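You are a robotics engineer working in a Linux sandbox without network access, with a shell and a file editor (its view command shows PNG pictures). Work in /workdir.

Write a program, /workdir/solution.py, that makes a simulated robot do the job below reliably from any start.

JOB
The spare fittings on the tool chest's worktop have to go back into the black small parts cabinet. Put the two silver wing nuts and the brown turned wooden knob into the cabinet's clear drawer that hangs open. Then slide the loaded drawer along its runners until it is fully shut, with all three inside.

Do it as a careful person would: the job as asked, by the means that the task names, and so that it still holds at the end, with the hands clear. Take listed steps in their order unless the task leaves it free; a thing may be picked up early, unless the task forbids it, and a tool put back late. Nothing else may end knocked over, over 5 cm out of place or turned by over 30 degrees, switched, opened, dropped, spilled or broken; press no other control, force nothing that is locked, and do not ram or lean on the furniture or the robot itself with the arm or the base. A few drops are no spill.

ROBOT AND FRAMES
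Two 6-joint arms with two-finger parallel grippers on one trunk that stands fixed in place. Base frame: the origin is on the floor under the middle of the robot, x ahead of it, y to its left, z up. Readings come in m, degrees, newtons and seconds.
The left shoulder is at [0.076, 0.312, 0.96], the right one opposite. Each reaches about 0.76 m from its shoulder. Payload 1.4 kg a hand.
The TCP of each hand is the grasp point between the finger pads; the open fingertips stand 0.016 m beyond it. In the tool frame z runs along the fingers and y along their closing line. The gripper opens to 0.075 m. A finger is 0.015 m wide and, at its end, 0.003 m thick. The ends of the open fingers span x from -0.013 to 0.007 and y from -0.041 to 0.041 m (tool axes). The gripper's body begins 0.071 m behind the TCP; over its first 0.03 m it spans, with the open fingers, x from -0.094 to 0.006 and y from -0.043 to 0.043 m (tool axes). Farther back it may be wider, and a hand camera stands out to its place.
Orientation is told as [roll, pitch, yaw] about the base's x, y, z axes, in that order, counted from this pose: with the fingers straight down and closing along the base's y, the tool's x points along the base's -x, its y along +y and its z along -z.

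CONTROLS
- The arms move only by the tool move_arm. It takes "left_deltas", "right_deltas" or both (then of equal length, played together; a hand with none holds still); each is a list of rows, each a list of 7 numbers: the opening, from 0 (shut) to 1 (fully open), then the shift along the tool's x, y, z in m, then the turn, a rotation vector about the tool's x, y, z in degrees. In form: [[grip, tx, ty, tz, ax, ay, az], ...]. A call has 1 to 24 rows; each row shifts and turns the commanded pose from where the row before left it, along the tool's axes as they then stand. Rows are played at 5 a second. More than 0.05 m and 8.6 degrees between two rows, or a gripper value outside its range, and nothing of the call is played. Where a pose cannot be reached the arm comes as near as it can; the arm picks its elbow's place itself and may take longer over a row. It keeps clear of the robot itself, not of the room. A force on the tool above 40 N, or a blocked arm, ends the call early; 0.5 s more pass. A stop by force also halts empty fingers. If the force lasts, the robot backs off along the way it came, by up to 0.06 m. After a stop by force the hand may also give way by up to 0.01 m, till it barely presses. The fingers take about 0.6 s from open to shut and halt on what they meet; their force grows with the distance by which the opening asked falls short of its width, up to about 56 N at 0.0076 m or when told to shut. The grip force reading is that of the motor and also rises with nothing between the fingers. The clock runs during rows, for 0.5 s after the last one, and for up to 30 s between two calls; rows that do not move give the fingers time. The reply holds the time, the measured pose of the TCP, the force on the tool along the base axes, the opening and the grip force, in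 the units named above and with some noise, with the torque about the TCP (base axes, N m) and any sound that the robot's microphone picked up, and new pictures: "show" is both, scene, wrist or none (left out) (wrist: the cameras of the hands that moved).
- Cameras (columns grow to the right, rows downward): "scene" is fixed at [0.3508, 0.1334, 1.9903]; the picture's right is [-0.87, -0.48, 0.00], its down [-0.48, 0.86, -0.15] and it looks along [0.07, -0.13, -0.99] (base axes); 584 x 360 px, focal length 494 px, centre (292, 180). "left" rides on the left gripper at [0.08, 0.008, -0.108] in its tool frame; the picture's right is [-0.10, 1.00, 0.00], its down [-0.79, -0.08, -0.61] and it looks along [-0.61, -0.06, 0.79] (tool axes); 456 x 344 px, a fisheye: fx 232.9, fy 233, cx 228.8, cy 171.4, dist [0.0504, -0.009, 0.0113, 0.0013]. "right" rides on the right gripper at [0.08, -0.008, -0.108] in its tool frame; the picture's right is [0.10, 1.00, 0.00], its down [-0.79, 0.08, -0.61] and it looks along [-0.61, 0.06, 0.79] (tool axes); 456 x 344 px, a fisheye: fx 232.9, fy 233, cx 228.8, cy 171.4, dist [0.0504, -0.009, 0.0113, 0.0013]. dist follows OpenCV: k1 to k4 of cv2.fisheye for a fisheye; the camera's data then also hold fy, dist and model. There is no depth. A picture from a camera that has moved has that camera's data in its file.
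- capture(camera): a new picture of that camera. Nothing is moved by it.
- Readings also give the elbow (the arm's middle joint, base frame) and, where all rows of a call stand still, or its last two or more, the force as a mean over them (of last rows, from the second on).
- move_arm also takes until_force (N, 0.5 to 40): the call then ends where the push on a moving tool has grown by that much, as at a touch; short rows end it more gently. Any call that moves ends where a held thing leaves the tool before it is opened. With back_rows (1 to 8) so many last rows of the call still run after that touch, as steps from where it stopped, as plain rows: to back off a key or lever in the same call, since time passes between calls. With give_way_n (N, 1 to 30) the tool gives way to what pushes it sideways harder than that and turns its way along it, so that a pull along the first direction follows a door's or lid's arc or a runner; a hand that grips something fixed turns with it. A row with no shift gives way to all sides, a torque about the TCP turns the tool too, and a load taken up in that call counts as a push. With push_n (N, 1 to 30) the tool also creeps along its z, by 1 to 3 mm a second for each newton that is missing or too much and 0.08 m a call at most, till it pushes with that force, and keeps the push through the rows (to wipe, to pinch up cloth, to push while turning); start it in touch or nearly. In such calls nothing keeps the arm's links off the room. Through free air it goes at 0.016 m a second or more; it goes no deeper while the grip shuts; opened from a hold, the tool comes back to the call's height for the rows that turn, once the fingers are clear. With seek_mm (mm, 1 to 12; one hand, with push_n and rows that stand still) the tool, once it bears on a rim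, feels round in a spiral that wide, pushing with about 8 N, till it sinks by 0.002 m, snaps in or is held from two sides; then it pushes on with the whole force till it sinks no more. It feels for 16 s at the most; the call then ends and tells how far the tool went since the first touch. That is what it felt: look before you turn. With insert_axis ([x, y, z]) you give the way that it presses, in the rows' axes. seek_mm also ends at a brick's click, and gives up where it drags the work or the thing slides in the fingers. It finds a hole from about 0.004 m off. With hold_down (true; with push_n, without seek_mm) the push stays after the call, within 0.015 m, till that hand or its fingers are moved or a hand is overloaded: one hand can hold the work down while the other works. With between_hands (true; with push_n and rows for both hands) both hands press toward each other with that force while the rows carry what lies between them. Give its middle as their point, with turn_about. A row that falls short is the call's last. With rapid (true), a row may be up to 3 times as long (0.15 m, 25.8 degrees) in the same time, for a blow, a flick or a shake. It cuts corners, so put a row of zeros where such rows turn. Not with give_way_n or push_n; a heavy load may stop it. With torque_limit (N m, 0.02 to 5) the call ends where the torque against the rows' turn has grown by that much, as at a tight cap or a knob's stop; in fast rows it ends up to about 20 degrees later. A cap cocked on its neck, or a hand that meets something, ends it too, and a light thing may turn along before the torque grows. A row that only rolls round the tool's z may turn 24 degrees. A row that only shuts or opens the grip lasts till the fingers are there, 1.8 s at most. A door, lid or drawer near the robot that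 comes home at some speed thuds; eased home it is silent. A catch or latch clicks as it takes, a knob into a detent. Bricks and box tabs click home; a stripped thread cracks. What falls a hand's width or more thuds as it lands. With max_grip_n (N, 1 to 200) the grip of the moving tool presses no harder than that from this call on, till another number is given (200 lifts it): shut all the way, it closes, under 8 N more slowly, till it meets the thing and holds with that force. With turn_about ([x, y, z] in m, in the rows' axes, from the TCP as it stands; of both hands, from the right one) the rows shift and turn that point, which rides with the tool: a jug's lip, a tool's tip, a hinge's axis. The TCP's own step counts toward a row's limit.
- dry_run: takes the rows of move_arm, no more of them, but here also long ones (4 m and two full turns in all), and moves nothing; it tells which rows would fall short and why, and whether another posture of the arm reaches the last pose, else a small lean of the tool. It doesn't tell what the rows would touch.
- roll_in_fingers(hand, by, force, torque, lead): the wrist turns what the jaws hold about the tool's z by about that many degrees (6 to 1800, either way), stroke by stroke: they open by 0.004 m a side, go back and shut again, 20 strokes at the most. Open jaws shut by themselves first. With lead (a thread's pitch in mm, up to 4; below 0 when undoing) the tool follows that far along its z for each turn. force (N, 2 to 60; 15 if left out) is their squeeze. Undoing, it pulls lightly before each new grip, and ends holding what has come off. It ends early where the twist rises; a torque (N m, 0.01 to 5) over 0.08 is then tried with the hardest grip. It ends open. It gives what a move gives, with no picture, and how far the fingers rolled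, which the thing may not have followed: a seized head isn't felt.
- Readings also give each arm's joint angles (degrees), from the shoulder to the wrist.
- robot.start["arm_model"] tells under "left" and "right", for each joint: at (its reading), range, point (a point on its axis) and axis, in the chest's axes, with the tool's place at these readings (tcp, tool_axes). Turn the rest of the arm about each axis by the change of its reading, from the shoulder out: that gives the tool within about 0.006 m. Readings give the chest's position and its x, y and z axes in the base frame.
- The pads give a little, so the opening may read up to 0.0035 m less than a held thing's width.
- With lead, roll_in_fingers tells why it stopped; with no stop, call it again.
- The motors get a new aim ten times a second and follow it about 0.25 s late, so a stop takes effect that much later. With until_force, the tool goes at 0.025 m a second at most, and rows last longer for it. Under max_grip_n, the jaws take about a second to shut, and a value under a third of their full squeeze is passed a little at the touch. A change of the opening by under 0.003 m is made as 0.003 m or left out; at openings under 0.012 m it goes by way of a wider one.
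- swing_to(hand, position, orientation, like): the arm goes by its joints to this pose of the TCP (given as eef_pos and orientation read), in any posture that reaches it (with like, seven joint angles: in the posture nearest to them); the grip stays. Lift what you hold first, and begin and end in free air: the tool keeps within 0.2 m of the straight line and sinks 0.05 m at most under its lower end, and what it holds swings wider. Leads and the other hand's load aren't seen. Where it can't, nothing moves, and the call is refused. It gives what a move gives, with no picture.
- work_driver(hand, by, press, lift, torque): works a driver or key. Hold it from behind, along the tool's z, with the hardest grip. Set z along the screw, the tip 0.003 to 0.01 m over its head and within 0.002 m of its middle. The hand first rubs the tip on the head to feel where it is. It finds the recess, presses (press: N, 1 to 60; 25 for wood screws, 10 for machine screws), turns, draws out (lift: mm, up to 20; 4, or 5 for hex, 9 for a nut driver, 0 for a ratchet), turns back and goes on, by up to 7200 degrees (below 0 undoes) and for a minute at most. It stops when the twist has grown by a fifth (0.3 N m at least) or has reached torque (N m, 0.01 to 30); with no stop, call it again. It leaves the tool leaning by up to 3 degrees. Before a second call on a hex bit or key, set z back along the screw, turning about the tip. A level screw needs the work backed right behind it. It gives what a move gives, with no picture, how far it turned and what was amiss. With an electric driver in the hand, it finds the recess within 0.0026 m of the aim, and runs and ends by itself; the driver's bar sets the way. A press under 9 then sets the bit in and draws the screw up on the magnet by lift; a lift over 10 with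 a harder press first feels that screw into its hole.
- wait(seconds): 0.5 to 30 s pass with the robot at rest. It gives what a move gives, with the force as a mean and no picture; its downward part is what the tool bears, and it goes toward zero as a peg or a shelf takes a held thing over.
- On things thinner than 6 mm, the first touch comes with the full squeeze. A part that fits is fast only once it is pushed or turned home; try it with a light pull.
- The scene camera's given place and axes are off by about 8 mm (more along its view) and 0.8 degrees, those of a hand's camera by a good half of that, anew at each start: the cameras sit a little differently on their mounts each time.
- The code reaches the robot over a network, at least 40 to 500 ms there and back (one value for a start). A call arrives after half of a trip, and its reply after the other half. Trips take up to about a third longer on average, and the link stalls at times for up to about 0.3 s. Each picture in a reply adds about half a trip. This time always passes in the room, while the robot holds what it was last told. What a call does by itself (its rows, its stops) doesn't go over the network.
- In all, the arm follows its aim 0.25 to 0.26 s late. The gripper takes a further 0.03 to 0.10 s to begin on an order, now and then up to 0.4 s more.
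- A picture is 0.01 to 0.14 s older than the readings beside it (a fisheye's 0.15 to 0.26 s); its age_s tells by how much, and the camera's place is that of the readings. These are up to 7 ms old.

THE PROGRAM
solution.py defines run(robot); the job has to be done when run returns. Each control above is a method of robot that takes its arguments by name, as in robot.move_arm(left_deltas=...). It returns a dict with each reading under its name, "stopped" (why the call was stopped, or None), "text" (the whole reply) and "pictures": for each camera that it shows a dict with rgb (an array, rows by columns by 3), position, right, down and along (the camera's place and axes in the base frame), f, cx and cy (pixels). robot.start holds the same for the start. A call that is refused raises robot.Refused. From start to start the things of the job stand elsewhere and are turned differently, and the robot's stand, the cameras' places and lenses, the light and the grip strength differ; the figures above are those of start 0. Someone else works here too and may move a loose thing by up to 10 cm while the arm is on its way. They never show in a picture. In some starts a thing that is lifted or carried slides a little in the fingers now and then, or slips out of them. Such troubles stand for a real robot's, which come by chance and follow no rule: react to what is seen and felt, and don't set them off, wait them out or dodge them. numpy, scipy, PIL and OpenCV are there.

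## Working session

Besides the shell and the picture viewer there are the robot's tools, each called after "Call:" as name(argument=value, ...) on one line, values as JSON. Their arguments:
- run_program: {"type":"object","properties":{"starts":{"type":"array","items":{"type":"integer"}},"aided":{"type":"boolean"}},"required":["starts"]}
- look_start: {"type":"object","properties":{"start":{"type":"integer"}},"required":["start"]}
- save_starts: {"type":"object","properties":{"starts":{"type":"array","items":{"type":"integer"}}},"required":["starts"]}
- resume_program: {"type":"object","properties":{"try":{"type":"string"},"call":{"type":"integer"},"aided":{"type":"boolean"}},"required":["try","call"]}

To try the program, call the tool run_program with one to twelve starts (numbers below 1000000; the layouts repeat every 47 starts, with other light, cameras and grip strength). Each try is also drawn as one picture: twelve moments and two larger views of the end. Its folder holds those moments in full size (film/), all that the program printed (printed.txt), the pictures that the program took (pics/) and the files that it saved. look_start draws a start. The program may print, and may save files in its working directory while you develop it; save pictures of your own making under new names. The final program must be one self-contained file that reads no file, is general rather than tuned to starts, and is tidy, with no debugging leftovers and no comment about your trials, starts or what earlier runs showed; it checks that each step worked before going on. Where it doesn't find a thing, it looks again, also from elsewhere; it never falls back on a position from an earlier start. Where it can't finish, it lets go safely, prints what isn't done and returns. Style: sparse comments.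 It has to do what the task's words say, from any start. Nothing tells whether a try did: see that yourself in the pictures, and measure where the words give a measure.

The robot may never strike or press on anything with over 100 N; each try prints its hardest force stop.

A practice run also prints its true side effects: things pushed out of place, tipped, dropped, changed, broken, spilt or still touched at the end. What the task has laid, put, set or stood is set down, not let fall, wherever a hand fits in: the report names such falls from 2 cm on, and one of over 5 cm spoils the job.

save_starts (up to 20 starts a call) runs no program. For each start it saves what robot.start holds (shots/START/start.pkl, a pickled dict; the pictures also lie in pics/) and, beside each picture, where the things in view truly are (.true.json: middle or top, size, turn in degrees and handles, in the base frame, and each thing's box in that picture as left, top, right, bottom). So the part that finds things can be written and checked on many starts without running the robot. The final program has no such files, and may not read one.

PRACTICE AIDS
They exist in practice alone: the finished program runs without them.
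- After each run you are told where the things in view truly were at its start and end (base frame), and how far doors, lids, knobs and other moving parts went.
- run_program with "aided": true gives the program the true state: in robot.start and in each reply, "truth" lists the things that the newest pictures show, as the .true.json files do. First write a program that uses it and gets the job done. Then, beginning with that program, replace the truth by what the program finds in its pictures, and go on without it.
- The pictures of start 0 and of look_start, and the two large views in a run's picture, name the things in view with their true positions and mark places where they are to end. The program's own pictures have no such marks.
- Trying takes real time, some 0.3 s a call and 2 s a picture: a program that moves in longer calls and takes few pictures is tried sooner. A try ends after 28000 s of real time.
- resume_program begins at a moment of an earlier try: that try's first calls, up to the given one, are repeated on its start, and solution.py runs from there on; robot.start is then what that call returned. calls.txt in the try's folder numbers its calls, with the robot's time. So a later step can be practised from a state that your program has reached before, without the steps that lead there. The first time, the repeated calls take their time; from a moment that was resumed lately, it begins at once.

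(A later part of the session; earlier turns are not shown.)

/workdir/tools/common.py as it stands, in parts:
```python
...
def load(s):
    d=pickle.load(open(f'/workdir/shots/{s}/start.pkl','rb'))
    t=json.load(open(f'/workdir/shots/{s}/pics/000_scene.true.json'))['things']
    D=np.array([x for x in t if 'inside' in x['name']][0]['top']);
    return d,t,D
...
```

Call:
run_program(starts=[2003,2114,2225,2336,2447,2558], aided=false)

```text
start 2003: the program ran to its end; ended at 175 s after 98 calls; force stops 0; side effects: none; picture: runs/021_start2003/film.png
truly, at the start (base frame, m): wing nut middle [0.601, -0.043, 0.88], turned -5.0 degrees; bottom right small parts cabinet drawer inside top [0.717, -0.009, 0.882], turned -90.0 degrees; wing nut middle [0.448, -0.037, 0.88], turned -52.0 degrees; turned wooden knob middle [0.546, -0.01, 0.889], turned 172.0 degrees; bottom right small parts cabinet drawer middle [0.716, -0.009, 0.93], slid to 0.1248 (shut 0.0, open 0.125); ruler middle [0.28, 0.52, 0.851], turned 0.0 degrees; eraser middle [0.45, 0.126, 0.876], turned -90.0 degrees; sanding block middle [0.22, 0.59, 0.865], turned -10.0 degrees; wax tin lid middle [0.42, 0.63, 0.881], turned -90.0 degrees; wax tin middle [0.42, 0.63, 0.866], turned -90.0 degrees; top tool chest drawer middle [0.576, 0.12, 0.744], slid to 0.0 (shut 0.0, open 0.445); second tool chest drawer middle [0.576, 0.12, 0.609], slid to 0.0 (shut 0.0, open 0.445)
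truly, at the end (base frame, m): wing nut middle [0.846, -0.007, 0.891], turned 74.0 degrees; wing nut middle [0.853, -0.05, 0.888], turned 149.0 degrees; turned wooden knob middle [0.867, -0.013, 0.901], turned -112.0 degrees; bottom right small parts cabinet drawer middle [0.84, -0.009, 0.93], slid to -0.0 (shut 0.0, open 0.125); ruler middle [0.28, 0.52, 0.851], turned 0.0 degrees; sanding block middle [0.22, 0.59, 0.865], turned -10.0 degrees; wax tin middle [0.42, 0.63, 0.866], turned -90.0 degrees; leather strop middle [0.05, 0.745, 0.86], turned -90.0 degrees; eraser middle [0.45, 0.126, 0.876], turned -90.0 degrees; oil bottle middle [0.51, 0.77, 0.929], turned -90.0 degrees
truly, parts that move: bottom right small parts cabinet drawer slides from 0 (shut) to 125 (open) mm: 124.8 at the start, -0 to 124.8 on the way, -0 at the end; top tool chest drawer slides from 0 (shut) to 445 (open) mm: 0 at the start, 0 to 0 on the way, 0 at the end; second tool chest drawer slides from 0 (shut) to 445 (open) mm: 0 at the start, 0 to 0 on the way, 0 at the end; top left small parts cabinet drawer slides from 0 (shut) to 125 (open) mm: 0 at the start, 0 to 0 on the way, 0 at the end; top middle small parts cabinet drawer slides from 0 (shut) to 125 (open) mm: 0 at the start, 0 to 0 on the way, 0 at the end; bottom left small parts cabinet drawer slides from 0 (shut) to 125 (open) mm: 0 at the start, 0 to 0 on the way, 0 at the end; bottom middle small parts cabinet drawer slides from 0 (shut) to 125 (open) mm: 0 at the start, 0 to 0 on the way, 0 at the end; top right small parts cabinet drawer slides from 0 (shut) to 125 (open) mm: 0 at the start, 0 to 0 on the way, 0 at the end
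Done: the wing nuts and the knob are in the drawer, and it is shut.

start 2114: the program ran to its end; ended at 174 s after 89 calls; force stops 0; side effects: none; picture: runs/021_start2114/film.png
truly, at the start (base frame, m): wing nut middle [0.377, 0.065, 0.88], turned -164.0 degrees; bottom right small parts cabinet drawer inside top [0.717, -0.009, 0.882], turned -90.0 degrees; wing nut middle [0.474, -0.037, 0.88], turned -122.0 degrees; turned wooden knob middle [0.578, -0.081, 0.889], turned -28.0 degrees; bottom right small parts cabinet drawer middle [0.716, -0.009, 0.93], slid to 0.1248 (shut 0.0, open 0.125); eraser middle [0.45, 0.137, 0.876], turned -90.0 degrees; ruler middle [0.28, 0.52, 0.851], turned 0.0 degrees; top tool chest drawer middle [0.576, 0.12, 0.744], slid to 0.0 (shut 0.0, open 0.445); wax tin lid middle [0.42, 0.63, 0.881], turned -90.0 degrees; wax tin middle [0.42, 0.63, 0.866], turned -90.0 degrees; second tool chest drawer middle [0.576, 0.12, 0.609], slid to 0.0 (shut 0.0, open 0.445); cotton rag middle [0.652, 0.629, 0.851], its own corners [[0.513, 0.736, 0.851], [0.542, 0.498, 0.851], [0.782, 0.525, 0.851], [0.754, 0.763, 0.851]], 100% lying open
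truly, at the end (base frame, m): wing nut middle [0.868, -0.011, 0.891], turned -10.0 degrees; bottom right small parts cabinet drawer inside top [0.842, -0.009, 0.882], turned -90.0 degrees; wing nut middle [0.9, -0.031, 0.888], turned 74.0 degrees; turned wooden knob middle [0.85, 0.027, 0.901], turned -56.0 degrees; bottom right small parts cabinet drawer middle [0.84, -0.009, 0.93], slid to -0.0 (shut 0.0, open 0.125); ruler middle [0.28, 0.52, 0.851], turned 0.0 degrees; wax tin lid middle [0.42, 0.63, 0.881], turned -90.0 degrees; wax tin middle [0.42, 0.63, 0.866], turned -90.0 degrees; eraser middle [0.45, 0.137, 0.876], turned -90.0 degrees
truly, parts that move: bottom right small parts cabinet drawer slides from 0 (shut) to 125 (open) mm: 124.8 at the start, -0 to 124.8 on the way, -0 at the end; top tool chest drawer slides from 0 (shut) to 445 (open) mm: 0 at the start, 0 to 0 on the way, 0 at the end; second tool chest drawer slides from 0 (shut) to 445 (open) mm: 0 at the start, 0 to 0 on the way, 0 at the end; top left small parts cabinet drawer slides from 0 (shut) to 125 (open) mm: 0 at the start, 0 to 0 on the way, 0 at the end; top middle small parts cabinet drawer slides from 0 (shut) to 125 (open) mm: 0 at the start, 0 to 0 on the way, 0 at the end; bottom left small parts cabinet drawer slides from 0 (shut) to 125 (open) mm: 0 at the start, 0 to 0 on the way, 0 at the end; bottom middle small parts cabinet drawer slides from 0 (shut) to 125 (open) mm: 0 at the start, 0 to 0 on the way, 0 at the end; top right small parts cabinet drawer slides from 0 (shut) to 125 (open) mm: 0 at the start, 0 to 0 on the way, 0 at the end
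Done: the wing nuts and the knob are in the drawer, and it is shut.

start 2225: the program ran to its end; ended at 210 s after 107 calls; force stops 0; side effects: none; picture: runs/021_start2225/film.png
truly, at the start (base frame, m): wing nut middle [0.578, 0.042, 0.88], turned 159.0 degrees; bottom right small parts cabinet drawer inside top [0.717, -0.009, 0.882], turned -90.0 degrees; wing nut middle [0.403, -0.019, 0.88], turned 71.0 degrees; turned wooden knob middle [0.454, -0.155, 0.889], turned 77.0 degrees; bottom right small parts cabinet drawer middle [0.716, -0.009, 0.93], slid to 0.1248 (shut 0.0, open 0.125); eraser middle [0.45, 0.146, 0.876], turned -90.0 degrees; ruler middle [0.28, 0.52, 0.851], turned 0.0 degrees; sanding block middle [0.22, 0.59, 0.865], turned -10.0 degrees; wax tin lid middle [0.42, 0.63, 0.881], turned -90.0 degrees; wax tin middle [0.42, 0.63, 0.866], turned -90.0 degrees; top tool chest drawer middle [0.576, 0.12, 0.744], slid to 0.0 (shut 0.0, open 0.445); second tool chest drawer middle [0.576, 0.12, 0.609], slid to 0.0 (shut 0.0, open 0.445)
truly, at the end (base frame, m): wing nut middle [0.825, -0.021, 0.891], turned 121.0 degrees; bottom right small parts cabinet drawer inside top [0.842, -0.009, 0.882], turned -90.0 degrees; turned wooden knob middle [0.892, 0.015, 0.901], turned 81.0 degrees; bottom right small parts cabinet drawer middle [0.84, -0.009, 0.93], slid to -0.0 (shut 0.0, open 0.125); ruler middle [0.28, 0.52, 0.851], turned 0.0 degrees; wax tin middle [0.42, 0.63, 0.866], turned -90.0 degrees; eraser middle [0.45, 0.146, 0.876], turned -90.0 degrees; oil bottle middle [0.51, 0.77, 0.929], turned -90.0 degrees
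truly, parts that move: bottom right small parts cabinet drawer slides from 0 (shut) to 125 (open) mm: 124.8 at the start, -0 to 124.8 on the way, -0 at the end; top tool chest drawer slides from 0 (shut) to 445 (open) mm: 0 at the start, 0 to 0 on the way, 0 at the end; second tool chest drawer slides from 0 (shut) to 445 (open) mm: 0 at the start, 0 to 0 on the way, 0 at the end; top left small parts cabinet drawer slides from 0 (shut) to 125 (open) mm: 0 at the start, 0 to 0 on the way, 0 at the end; top middle small parts cabinet drawer slides from 0 (shut) to 125 (open) mm: 0 at the start, 0 to 0 on the way, 0 at the end; bottom left small parts cabinet drawer slides from 0 (shut) to 125 (open) mm: 0 at the start, 0 to 0 on the way, 0 at the end; bottom middle small parts cabinet drawer slides from 0 (shut) to 125 (open) mm: 0 at the start, 0 to 0 on the way, 0 at the end; top right small parts cabinet drawer slides from 0 (shut) to 125 (open) mm: 0 at the start, 0 to 0 on the way, 0 at the end
Trying again: the nut isn't where it was seen.
Trying again: the nut isn't where it was seen.
Done: the wing nuts and the knob are in the drawer, and it is shut.

start 2336: the program ran to its end; ended at 203 s after 94 calls; force stops 0; side effects: none; picture: runs/021_start2336/film.png
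truly, at the start (base frame, m): wing nut middle [0.399, -0.021, 0.88], turned 66.0 degrees; bottom right small parts cabinet drawer inside top [0.717, -0.009, 0.882], turned -90.0 degrees; wing nut middle [0.579, 0.036, 0.88], turned -134.0 degrees; turned wooden knob middle [0.502, -0.159, 0.889], turned 129.0 degrees; bottom right small parts cabinet drawer middle [0.716, -0.009, 0.93], slid to 0.1248 (shut 0.0, open 0.125); eraser middle [0.45, 0.171, 0.876], turned -90.0 degrees; ruler middle [0.28, 0.52, 0.851], turned 0.0 degrees; sanding block middle [0.22, 0.59, 0.865], turned -10.0 degrees; wax tin lid middle [0.42, 0.63, 0.881], turned -90.0 degrees; wax tin middle [0.42, 0.63, 0.866], turned -90.0 degrees; top tool chest drawer middle [0.576, 0.12, 0.744], slid to 0.0 (shut 0.0, open 0.445); second tool chest drawer middle [0.576, 0.12, 0.609], slid to 0.0 (shut 0.0, open 0.445)
truly, at the end (base frame, m): wing nut middle [0.857, 0.006, 0.892], turned -6.0 degrees; bottom right small parts cabinet drawer inside top [0.842, -0.009, 0.882], turned -90.0 degrees; wing nut middle [0.834, -0.008, 0.891], turned -161.0 degrees; turned wooden knob middle [0.886, 0.024, 0.897], turned 90.0 degrees; bottom right small parts cabinet drawer middle [0.84, -0.009, 0.93], slid to -0.0 (shut 0.0, open 0.125); ruler middle [0.28, 0.52, 0.851], turned 0.0 degrees; wax tin lid middle [0.42, 0.63, 0.881], turned -90.0 degrees; wax tin middle [0.42, 0.63, 0.866], turned -90.0 degrees; eraser middle [0.45, 0.171, 0.876], turned -90.0 degrees; oil bottle middle [0.51, 0.77, 0.929], turned -90.0 degrees
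truly, parts that move: bottom right small parts cabinet drawer slides from 0 (shut) to 125 (open) mm: 124.8 at the start, -0 to 124.8 on the way, -0 at the end; top tool chest drawer slides from 0 (shut) to 445 (open) mm: 0 at the start, 0 to 0 on the way, 0 at the end; second tool chest drawer slides from 0 (shut) to 445 (open) mm: 0 at the start, 0 to 0 on the way, 0 at the end; top left small parts cabinet drawer slides from 0 (shut) to 125 (open) mm: 0 at the start, 0 to 0 on the way, 0 at the end; top middle small parts cabinet drawer slides from 0 (shut) to 125 (open) mm: 0 at the start, 0 to 0 on the way, 0 at the end; bottom left small parts cabinet drawer slides from 0 (shut) to 125 (open) mm: 0 at the start, 0 to 0 on the way, 0 at the end; bottom middle small parts cabinet drawer slides from 0 (shut) to 125 (open) mm: 0 at the start, 0 to 0 on the way, 0 at the end; top right small parts cabinet drawer slides from 0 (shut) to 125 (open) mm: 0 at the start, 0 to 0 on the way, 0 at the end
Done: the wing nuts and the knob are in the drawer, and it is shut.

start 2447: the program ran to its end; ended at 199 s after 99 calls; force stops 0; side effects: none; picture: runs/021_start2447/film.png
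truly, at the start (base frame, m): wing nut middle [0.597, 0.238, 0.88], turned -89.0 degrees; bottom right small parts cabinet drawer inside top [0.717, -0.009, 0.882], turned -90.0 degrees; wing nut middle [0.449, 0.215, 0.88], turned 167.0 degrees; turned wooden knob middle [0.476, 0.035, 0.889], turned 103.0 degrees; bottom right small parts cabinet drawer middle [0.716, -0.009, 0.93], slid to 0.1248 (shut 0.0, open 0.125); ruler middle [0.28, 0.52, 0.851], turned 0.0 degrees; wax tin lid middle [0.42, 0.63, 0.881], turned -90.0 degrees; wax tin middle [0.42, 0.63, 0.866], turned -90.0 degrees; top tool chest drawer middle [0.576, 0.12, 0.744], slid to 0.0 (shut 0.0, open 0.445); second tool chest drawer middle [0.576, 0.12, 0.609], slid to 0.0 (shut 0.0, open 0.445)
truly, at the end (base frame, m): wing nut middle [0.812, -0.038, 0.887], turned 170.0 degrees; bottom right small parts cabinet drawer inside top [0.842, -0.009, 0.882], turned -90.0 degrees; wing nut middle [0.829, -0.033, 0.887], turned 123.0 degrees; turned wooden knob middle [0.89, -0.04, 0.897], turned 43.0 degrees; bottom right small parts cabinet drawer middle [0.84, -0.009, 0.93], slid to -0.0 (shut 0.0, open 0.125); ruler middle [0.28, 0.52, 0.851], turned 0.0 degrees; eraser middle [0.45, 0.386, 0.876], turned -90.0 degrees; wax tin middle [0.42, 0.63, 0.866], turned -90.0 degrees
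truly, parts that move: bottom right small parts cabinet drawer slides from 0 (shut) to 125 (open) mm: 124.8 at the start, -0 to 124.8 on the way, -0 at the end; top tool chest drawer slides from 0 (shut) to 445 (open) mm: 0 at the start, 0 to 0 on the way, 0 at the end; second tool chest drawer slides from 0 (shut) to 445 (open) mm: 0 at the start, 0 to 0 on the way, 0 at the end; top left small parts cabinet drawer slides from 0 (shut) to 125 (open) mm: 0 at the start, 0 to 0 on the way, 0 at the end; top middle small parts cabinet drawer slides from 0 (shut) to 125 (open) mm: 0 at the start, 0 to 0 on the way, 0 at the end; bottom left small parts cabinet drawer slides from 0 (shut) to 125 (open) mm: 0 at the start, 0 to 0 on the way, 0 at the end; bottom middle small parts cabinet drawer slides from 0 (shut) to 125 (open) mm: 0 at the start, 0 to 0 on the way, 0 at the end; top right small parts cabinet drawer slides from 0 (shut) to 125 (open) mm: 0 at the start, 0 to 0 on the way, 0 at the end
Trying again: the knob isn't where it was seen.
Done: the wing nuts and the knob are in the drawer, and it is shut.

start 2558: the program ran to its end; ended at 185 s after 92 calls; force stops 0; side effects: none; picture: runs/021_start2558/film.png
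truly, at the start (base frame, m): wing nut middle [0.465, -0.018, 0.88], turned 111.0 degrees; bottom right small parts cabinet drawer inside top [0.717, -0.009, 0.882], turned -90.0 degrees; wing nut middle [0.538, 0.06, 0.88], turned -123.0 degrees; turned wooden knob middle [0.419, -0.127, 0.889], turned -65.0 degrees; bottom right small parts cabinet drawer middle [0.716, -0.009, 0.93], slid to 0.1248 (shut 0.0, open 0.125); eraser middle [0.45, 0.167, 0.876], turned -90.0 degrees; ruler middle [0.28, 0.52, 0.851], turned 0.0 degrees; top tool chest drawer middle [0.576, 0.12, 0.744], slid to 0.0 (shut 0.0, open 0.445); wax tin lid middle [0.42, 0.63, 0.881], turned -90.0 degrees; wax tin middle [0.42, 0.63, 0.866], turned -90.0 degrees; second tool chest drawer middle [0.576, 0.12, 0.609], slid to 0.0 (shut 0.0, open 0.445); cotton rag middle [0.652, 0.629, 0.851], its own corners [[0.513, 0.736, 0.851], [0.542, 0.498, 0.851], [0.782, 0.525, 0.851], [0.754, 0.763, 0.851]], 100% lying open
truly, at the end (base frame, m): wing nut middle [0.823, 0.001, 0.888], turned -158.0 degrees; bottom right small parts cabinet drawer inside top [0.842, -0.009, 0.882], turned -90.0 degrees; turned wooden knob middle [0.866, 0.012, 0.901], turned -69.0 degrees; bottom right small parts cabinet drawer middle [0.84, -0.009, 0.93], slid to -0.0 (shut 0.0, open 0.125); ruler middle [0.28, 0.52, 0.851], turned 0.0 degrees; wax tin lid middle [0.42, 0.63, 0.881], turned -90.0 degrees; wax tin middle [0.42, 0.63, 0.866], turned -90.0 degrees; eraser middle [0.45, 0.167, 0.876], turned -90.0 degrees
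truly, parts that move: bottom right small parts cabinet drawer slides from 0 (shut) to 125 (open) mm: 124.8 at the start, -0 to 124.8 on the way, -0 at the end; top tool chest drawer slides from 0 (shut) to 445 (open) mm: 0 at the start, 0 to 0 on the way, 0 at the end; second tool chest drawer slides from 0 (shut) to 445 (open) mm: 0 at the start, 0 to 0 on the way, 0 at the end; top left small parts cabinet drawer slides from 0 (shut) to 125 (open) mm: 0 at the start, 0 to 0 on the way, 0 at the end; top middle small parts cabinet drawer slides from 0 (shut) to 125 (open) mm: 0 at the start, 0 to 0 on the way, 0 at the end; bottom left small parts cabinet drawer slides from 0 (shut) to 125 (open) mm: 0 at the start, 0 to 0 on the way, 0 at the end; bottom middle small parts cabinet drawer slides from 0 (shut) to 125 (open) mm: 0 at the start, 0 to 0 on the way, 0 at the end; top right small parts cabinet drawer slides from 0 (shut) to 125 (open) mm: 0 at the start, 0 to 0 on the way, 0 at the end
Done: the wing nuts and the knob are in the drawer, and it is shut.
```

```bash
cd /workdir; cat > tools/verify.py <<'EOF'
"""per run: the drawer from above before the push, the hand's pictures during the push, the end from above"""
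import sys,glob,json,re,cv2,numpy as np
def proj(c,p):
    d=np.array(p)-c['position'];return int(c['cx']+c['f']*d@c['right']/(d@c['along'])),int(c['cy']+c['f']*d@c['down']/(d@c['along']))
rows=[]
for a in sys.argv[1:]:
    d,x,y=(a.split(':')+['0.72','-0.009'])[:3]
    S=sorted(glob.glob(d+'/pics/*_scene.png'));W=sorted(p for p in glob.glob(d+'/pics/*.png') if 'scene' not in p)
    c=json.load(open(S[-2][:-3]+'json'));u,v=proj(c,(float(x),float(y),0.89));h=int(c['f']*0.1)
    im=cv2.copyMakeBorder(cv2.imread(S[-2]),h,h,h,h,0)[v:v+2*h,u:u+2*h]
    ims=[cv2.resize(im,(300,300),interpolation=cv2.INTER_CUBIC)]+[cv2.resize(cv2.imread(p),(398,300)) for p in W[-2:-1]]+[cv2.resize(cv2.imread(S[-1]),(487,300),interpolation=cv2.INTER_AREA)]
    r=np.hstack(ims);cv2.putText(r,d.split('/')[1],(5,18),0,0.55,(0,0,255),2);rows.append(r)
cv2.imwrite('v/a.png',np.vstack(rows))
EOF
python3 tools/verify.py runs/021_start2225 runs/021_start2558 runs/019_start1012
```

```text
(no output)
```

View /workdir/v/a.png

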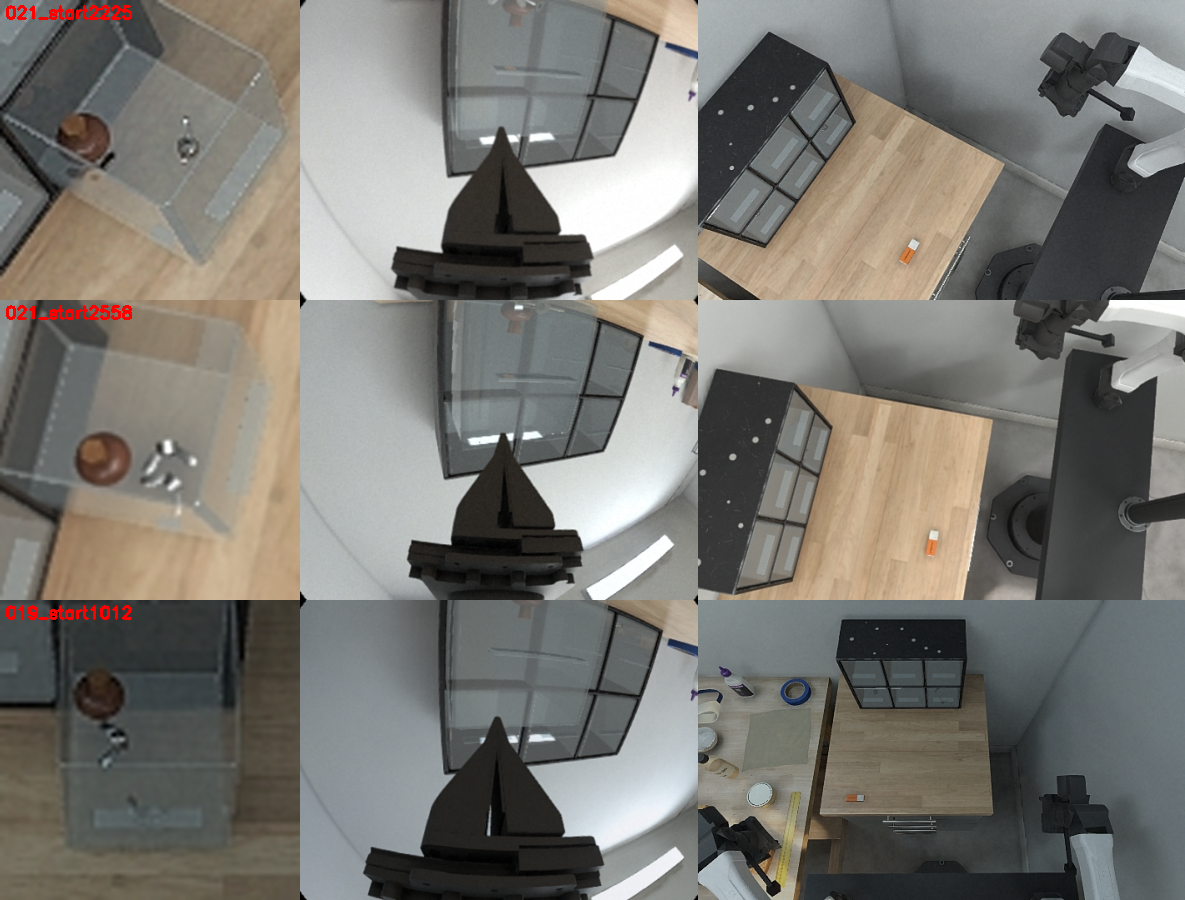

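```bash
cd /workdir; cat > tools/seq.py <<'EOF'
import sys,glob,json,cv2,numpy as np
def proj(c,p):
    d=np.array(p)-c['position'];return int(c['cx']+c['f']*d@c['right']/(d@c['along'])),int(c['cy']+c['f']*d@c['down']/(d@c['along']))
rows=[]
for a in sys.argv[1:]:
    d,x,y=(a.split(':')+['0.72','-0.009'])[:3];ims=[]
    for p in sorted(glob.glob(d+'/pics/*_scene.png'))[-5:-1]:
        c=json.load(open(p[:-3]+'json'));u,v=proj(c,(float(x),float(y),0.89));h=int(c['f']*0.09)
        im=cv2.resize(cv2.copyMakeBorder(cv2.imread(p),h,h,h,h,0)[v:v+2*h,u:u+2*h],(300,300),interpolation=cv2.INTER_CUBIC)
        im=np.clip(im*(150/np.median(im)),0,255).astype(np.uint8);cv2.putText(im,d.split('start')[1]+' '+p[-13:-10],(5,18),0,0.55,(0,0,255),2);ims.append(im)
    rows.append(np.hstack(ims))
cv2.imwrite('v/a.png',np.vstack(rows))
EOF
python3 tools/seq.py runs/021_start2225 runs/019_start1012
```

```text
(no output)
```

View /workdir/v/a.png

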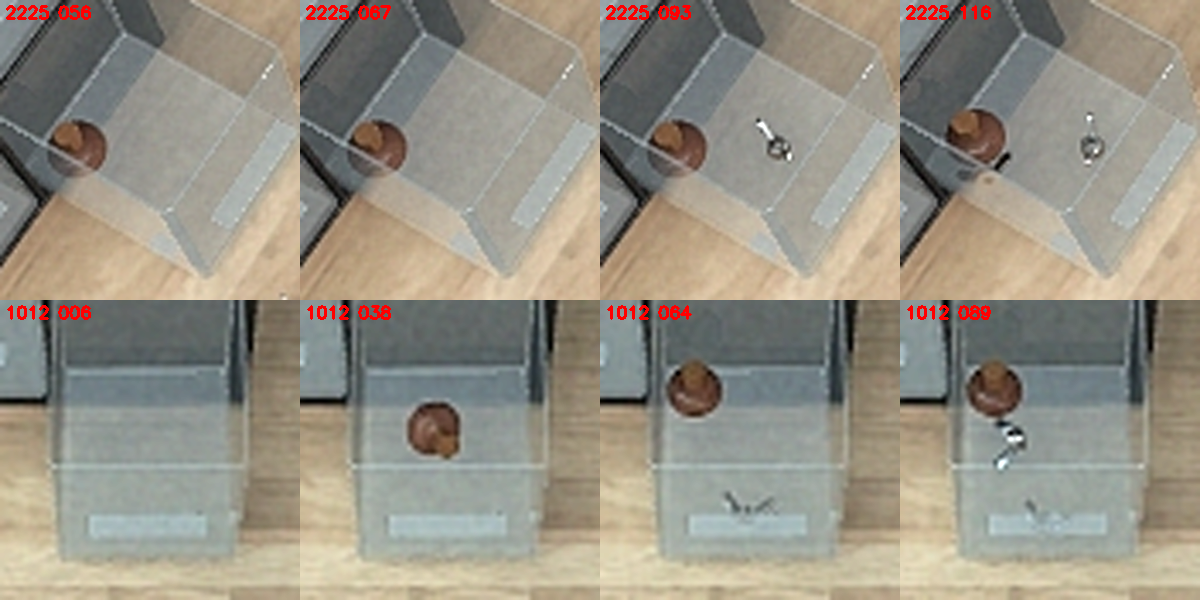

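```bash
cd /workdir; ls runs/021_start2225/pics/*.png | xargs -n1 basename | tr '\n' ' '; python3 - <<'EOF'
import cv2,glob,numpy as np
P=[p for p in sorted(glob.glob('/workdir/runs/021_start2225/pics/*.png')) if 36<=int(p.split('/')[-1][:3])<=74]
ims=[]
for p in P:
    im=cv2.imread(p);im=cv2.resize(im,(int(im.shape[1]*300/im.shape[0]),300));im=cv2.copyMakeBorder(im,0,0,0,490-im.shape[1],0);cv2.putText(im,p.split('/')[-1],(5,18),0,0.55,(0,0,255),2);ims.append(im)
while len(ims)%3: ims.append(np.zeros_like(ims[0]))
cv2.imwrite('/workdir/v/a.png',np.vstack([np.hstack(ims[i:i+3]) for i in range(0,len(ims),3)]))
EOF
```

```text
000_left.png 000_right.png 000_scene.png 006_scene.png 009_left.png 013_right.png 016_right.png 019_right.png 032_right.png 042_scene.png 045_right.png 052_right.png 056_scene.png 059_left.png 062_left.png 067_scene.png 070_left.png 073_left.png 083_left.png 093_scene.png 095_right.png 099_right.png 106_right.png 116_scene.png 118_right.png 123_right.png 133_scene.png 
```

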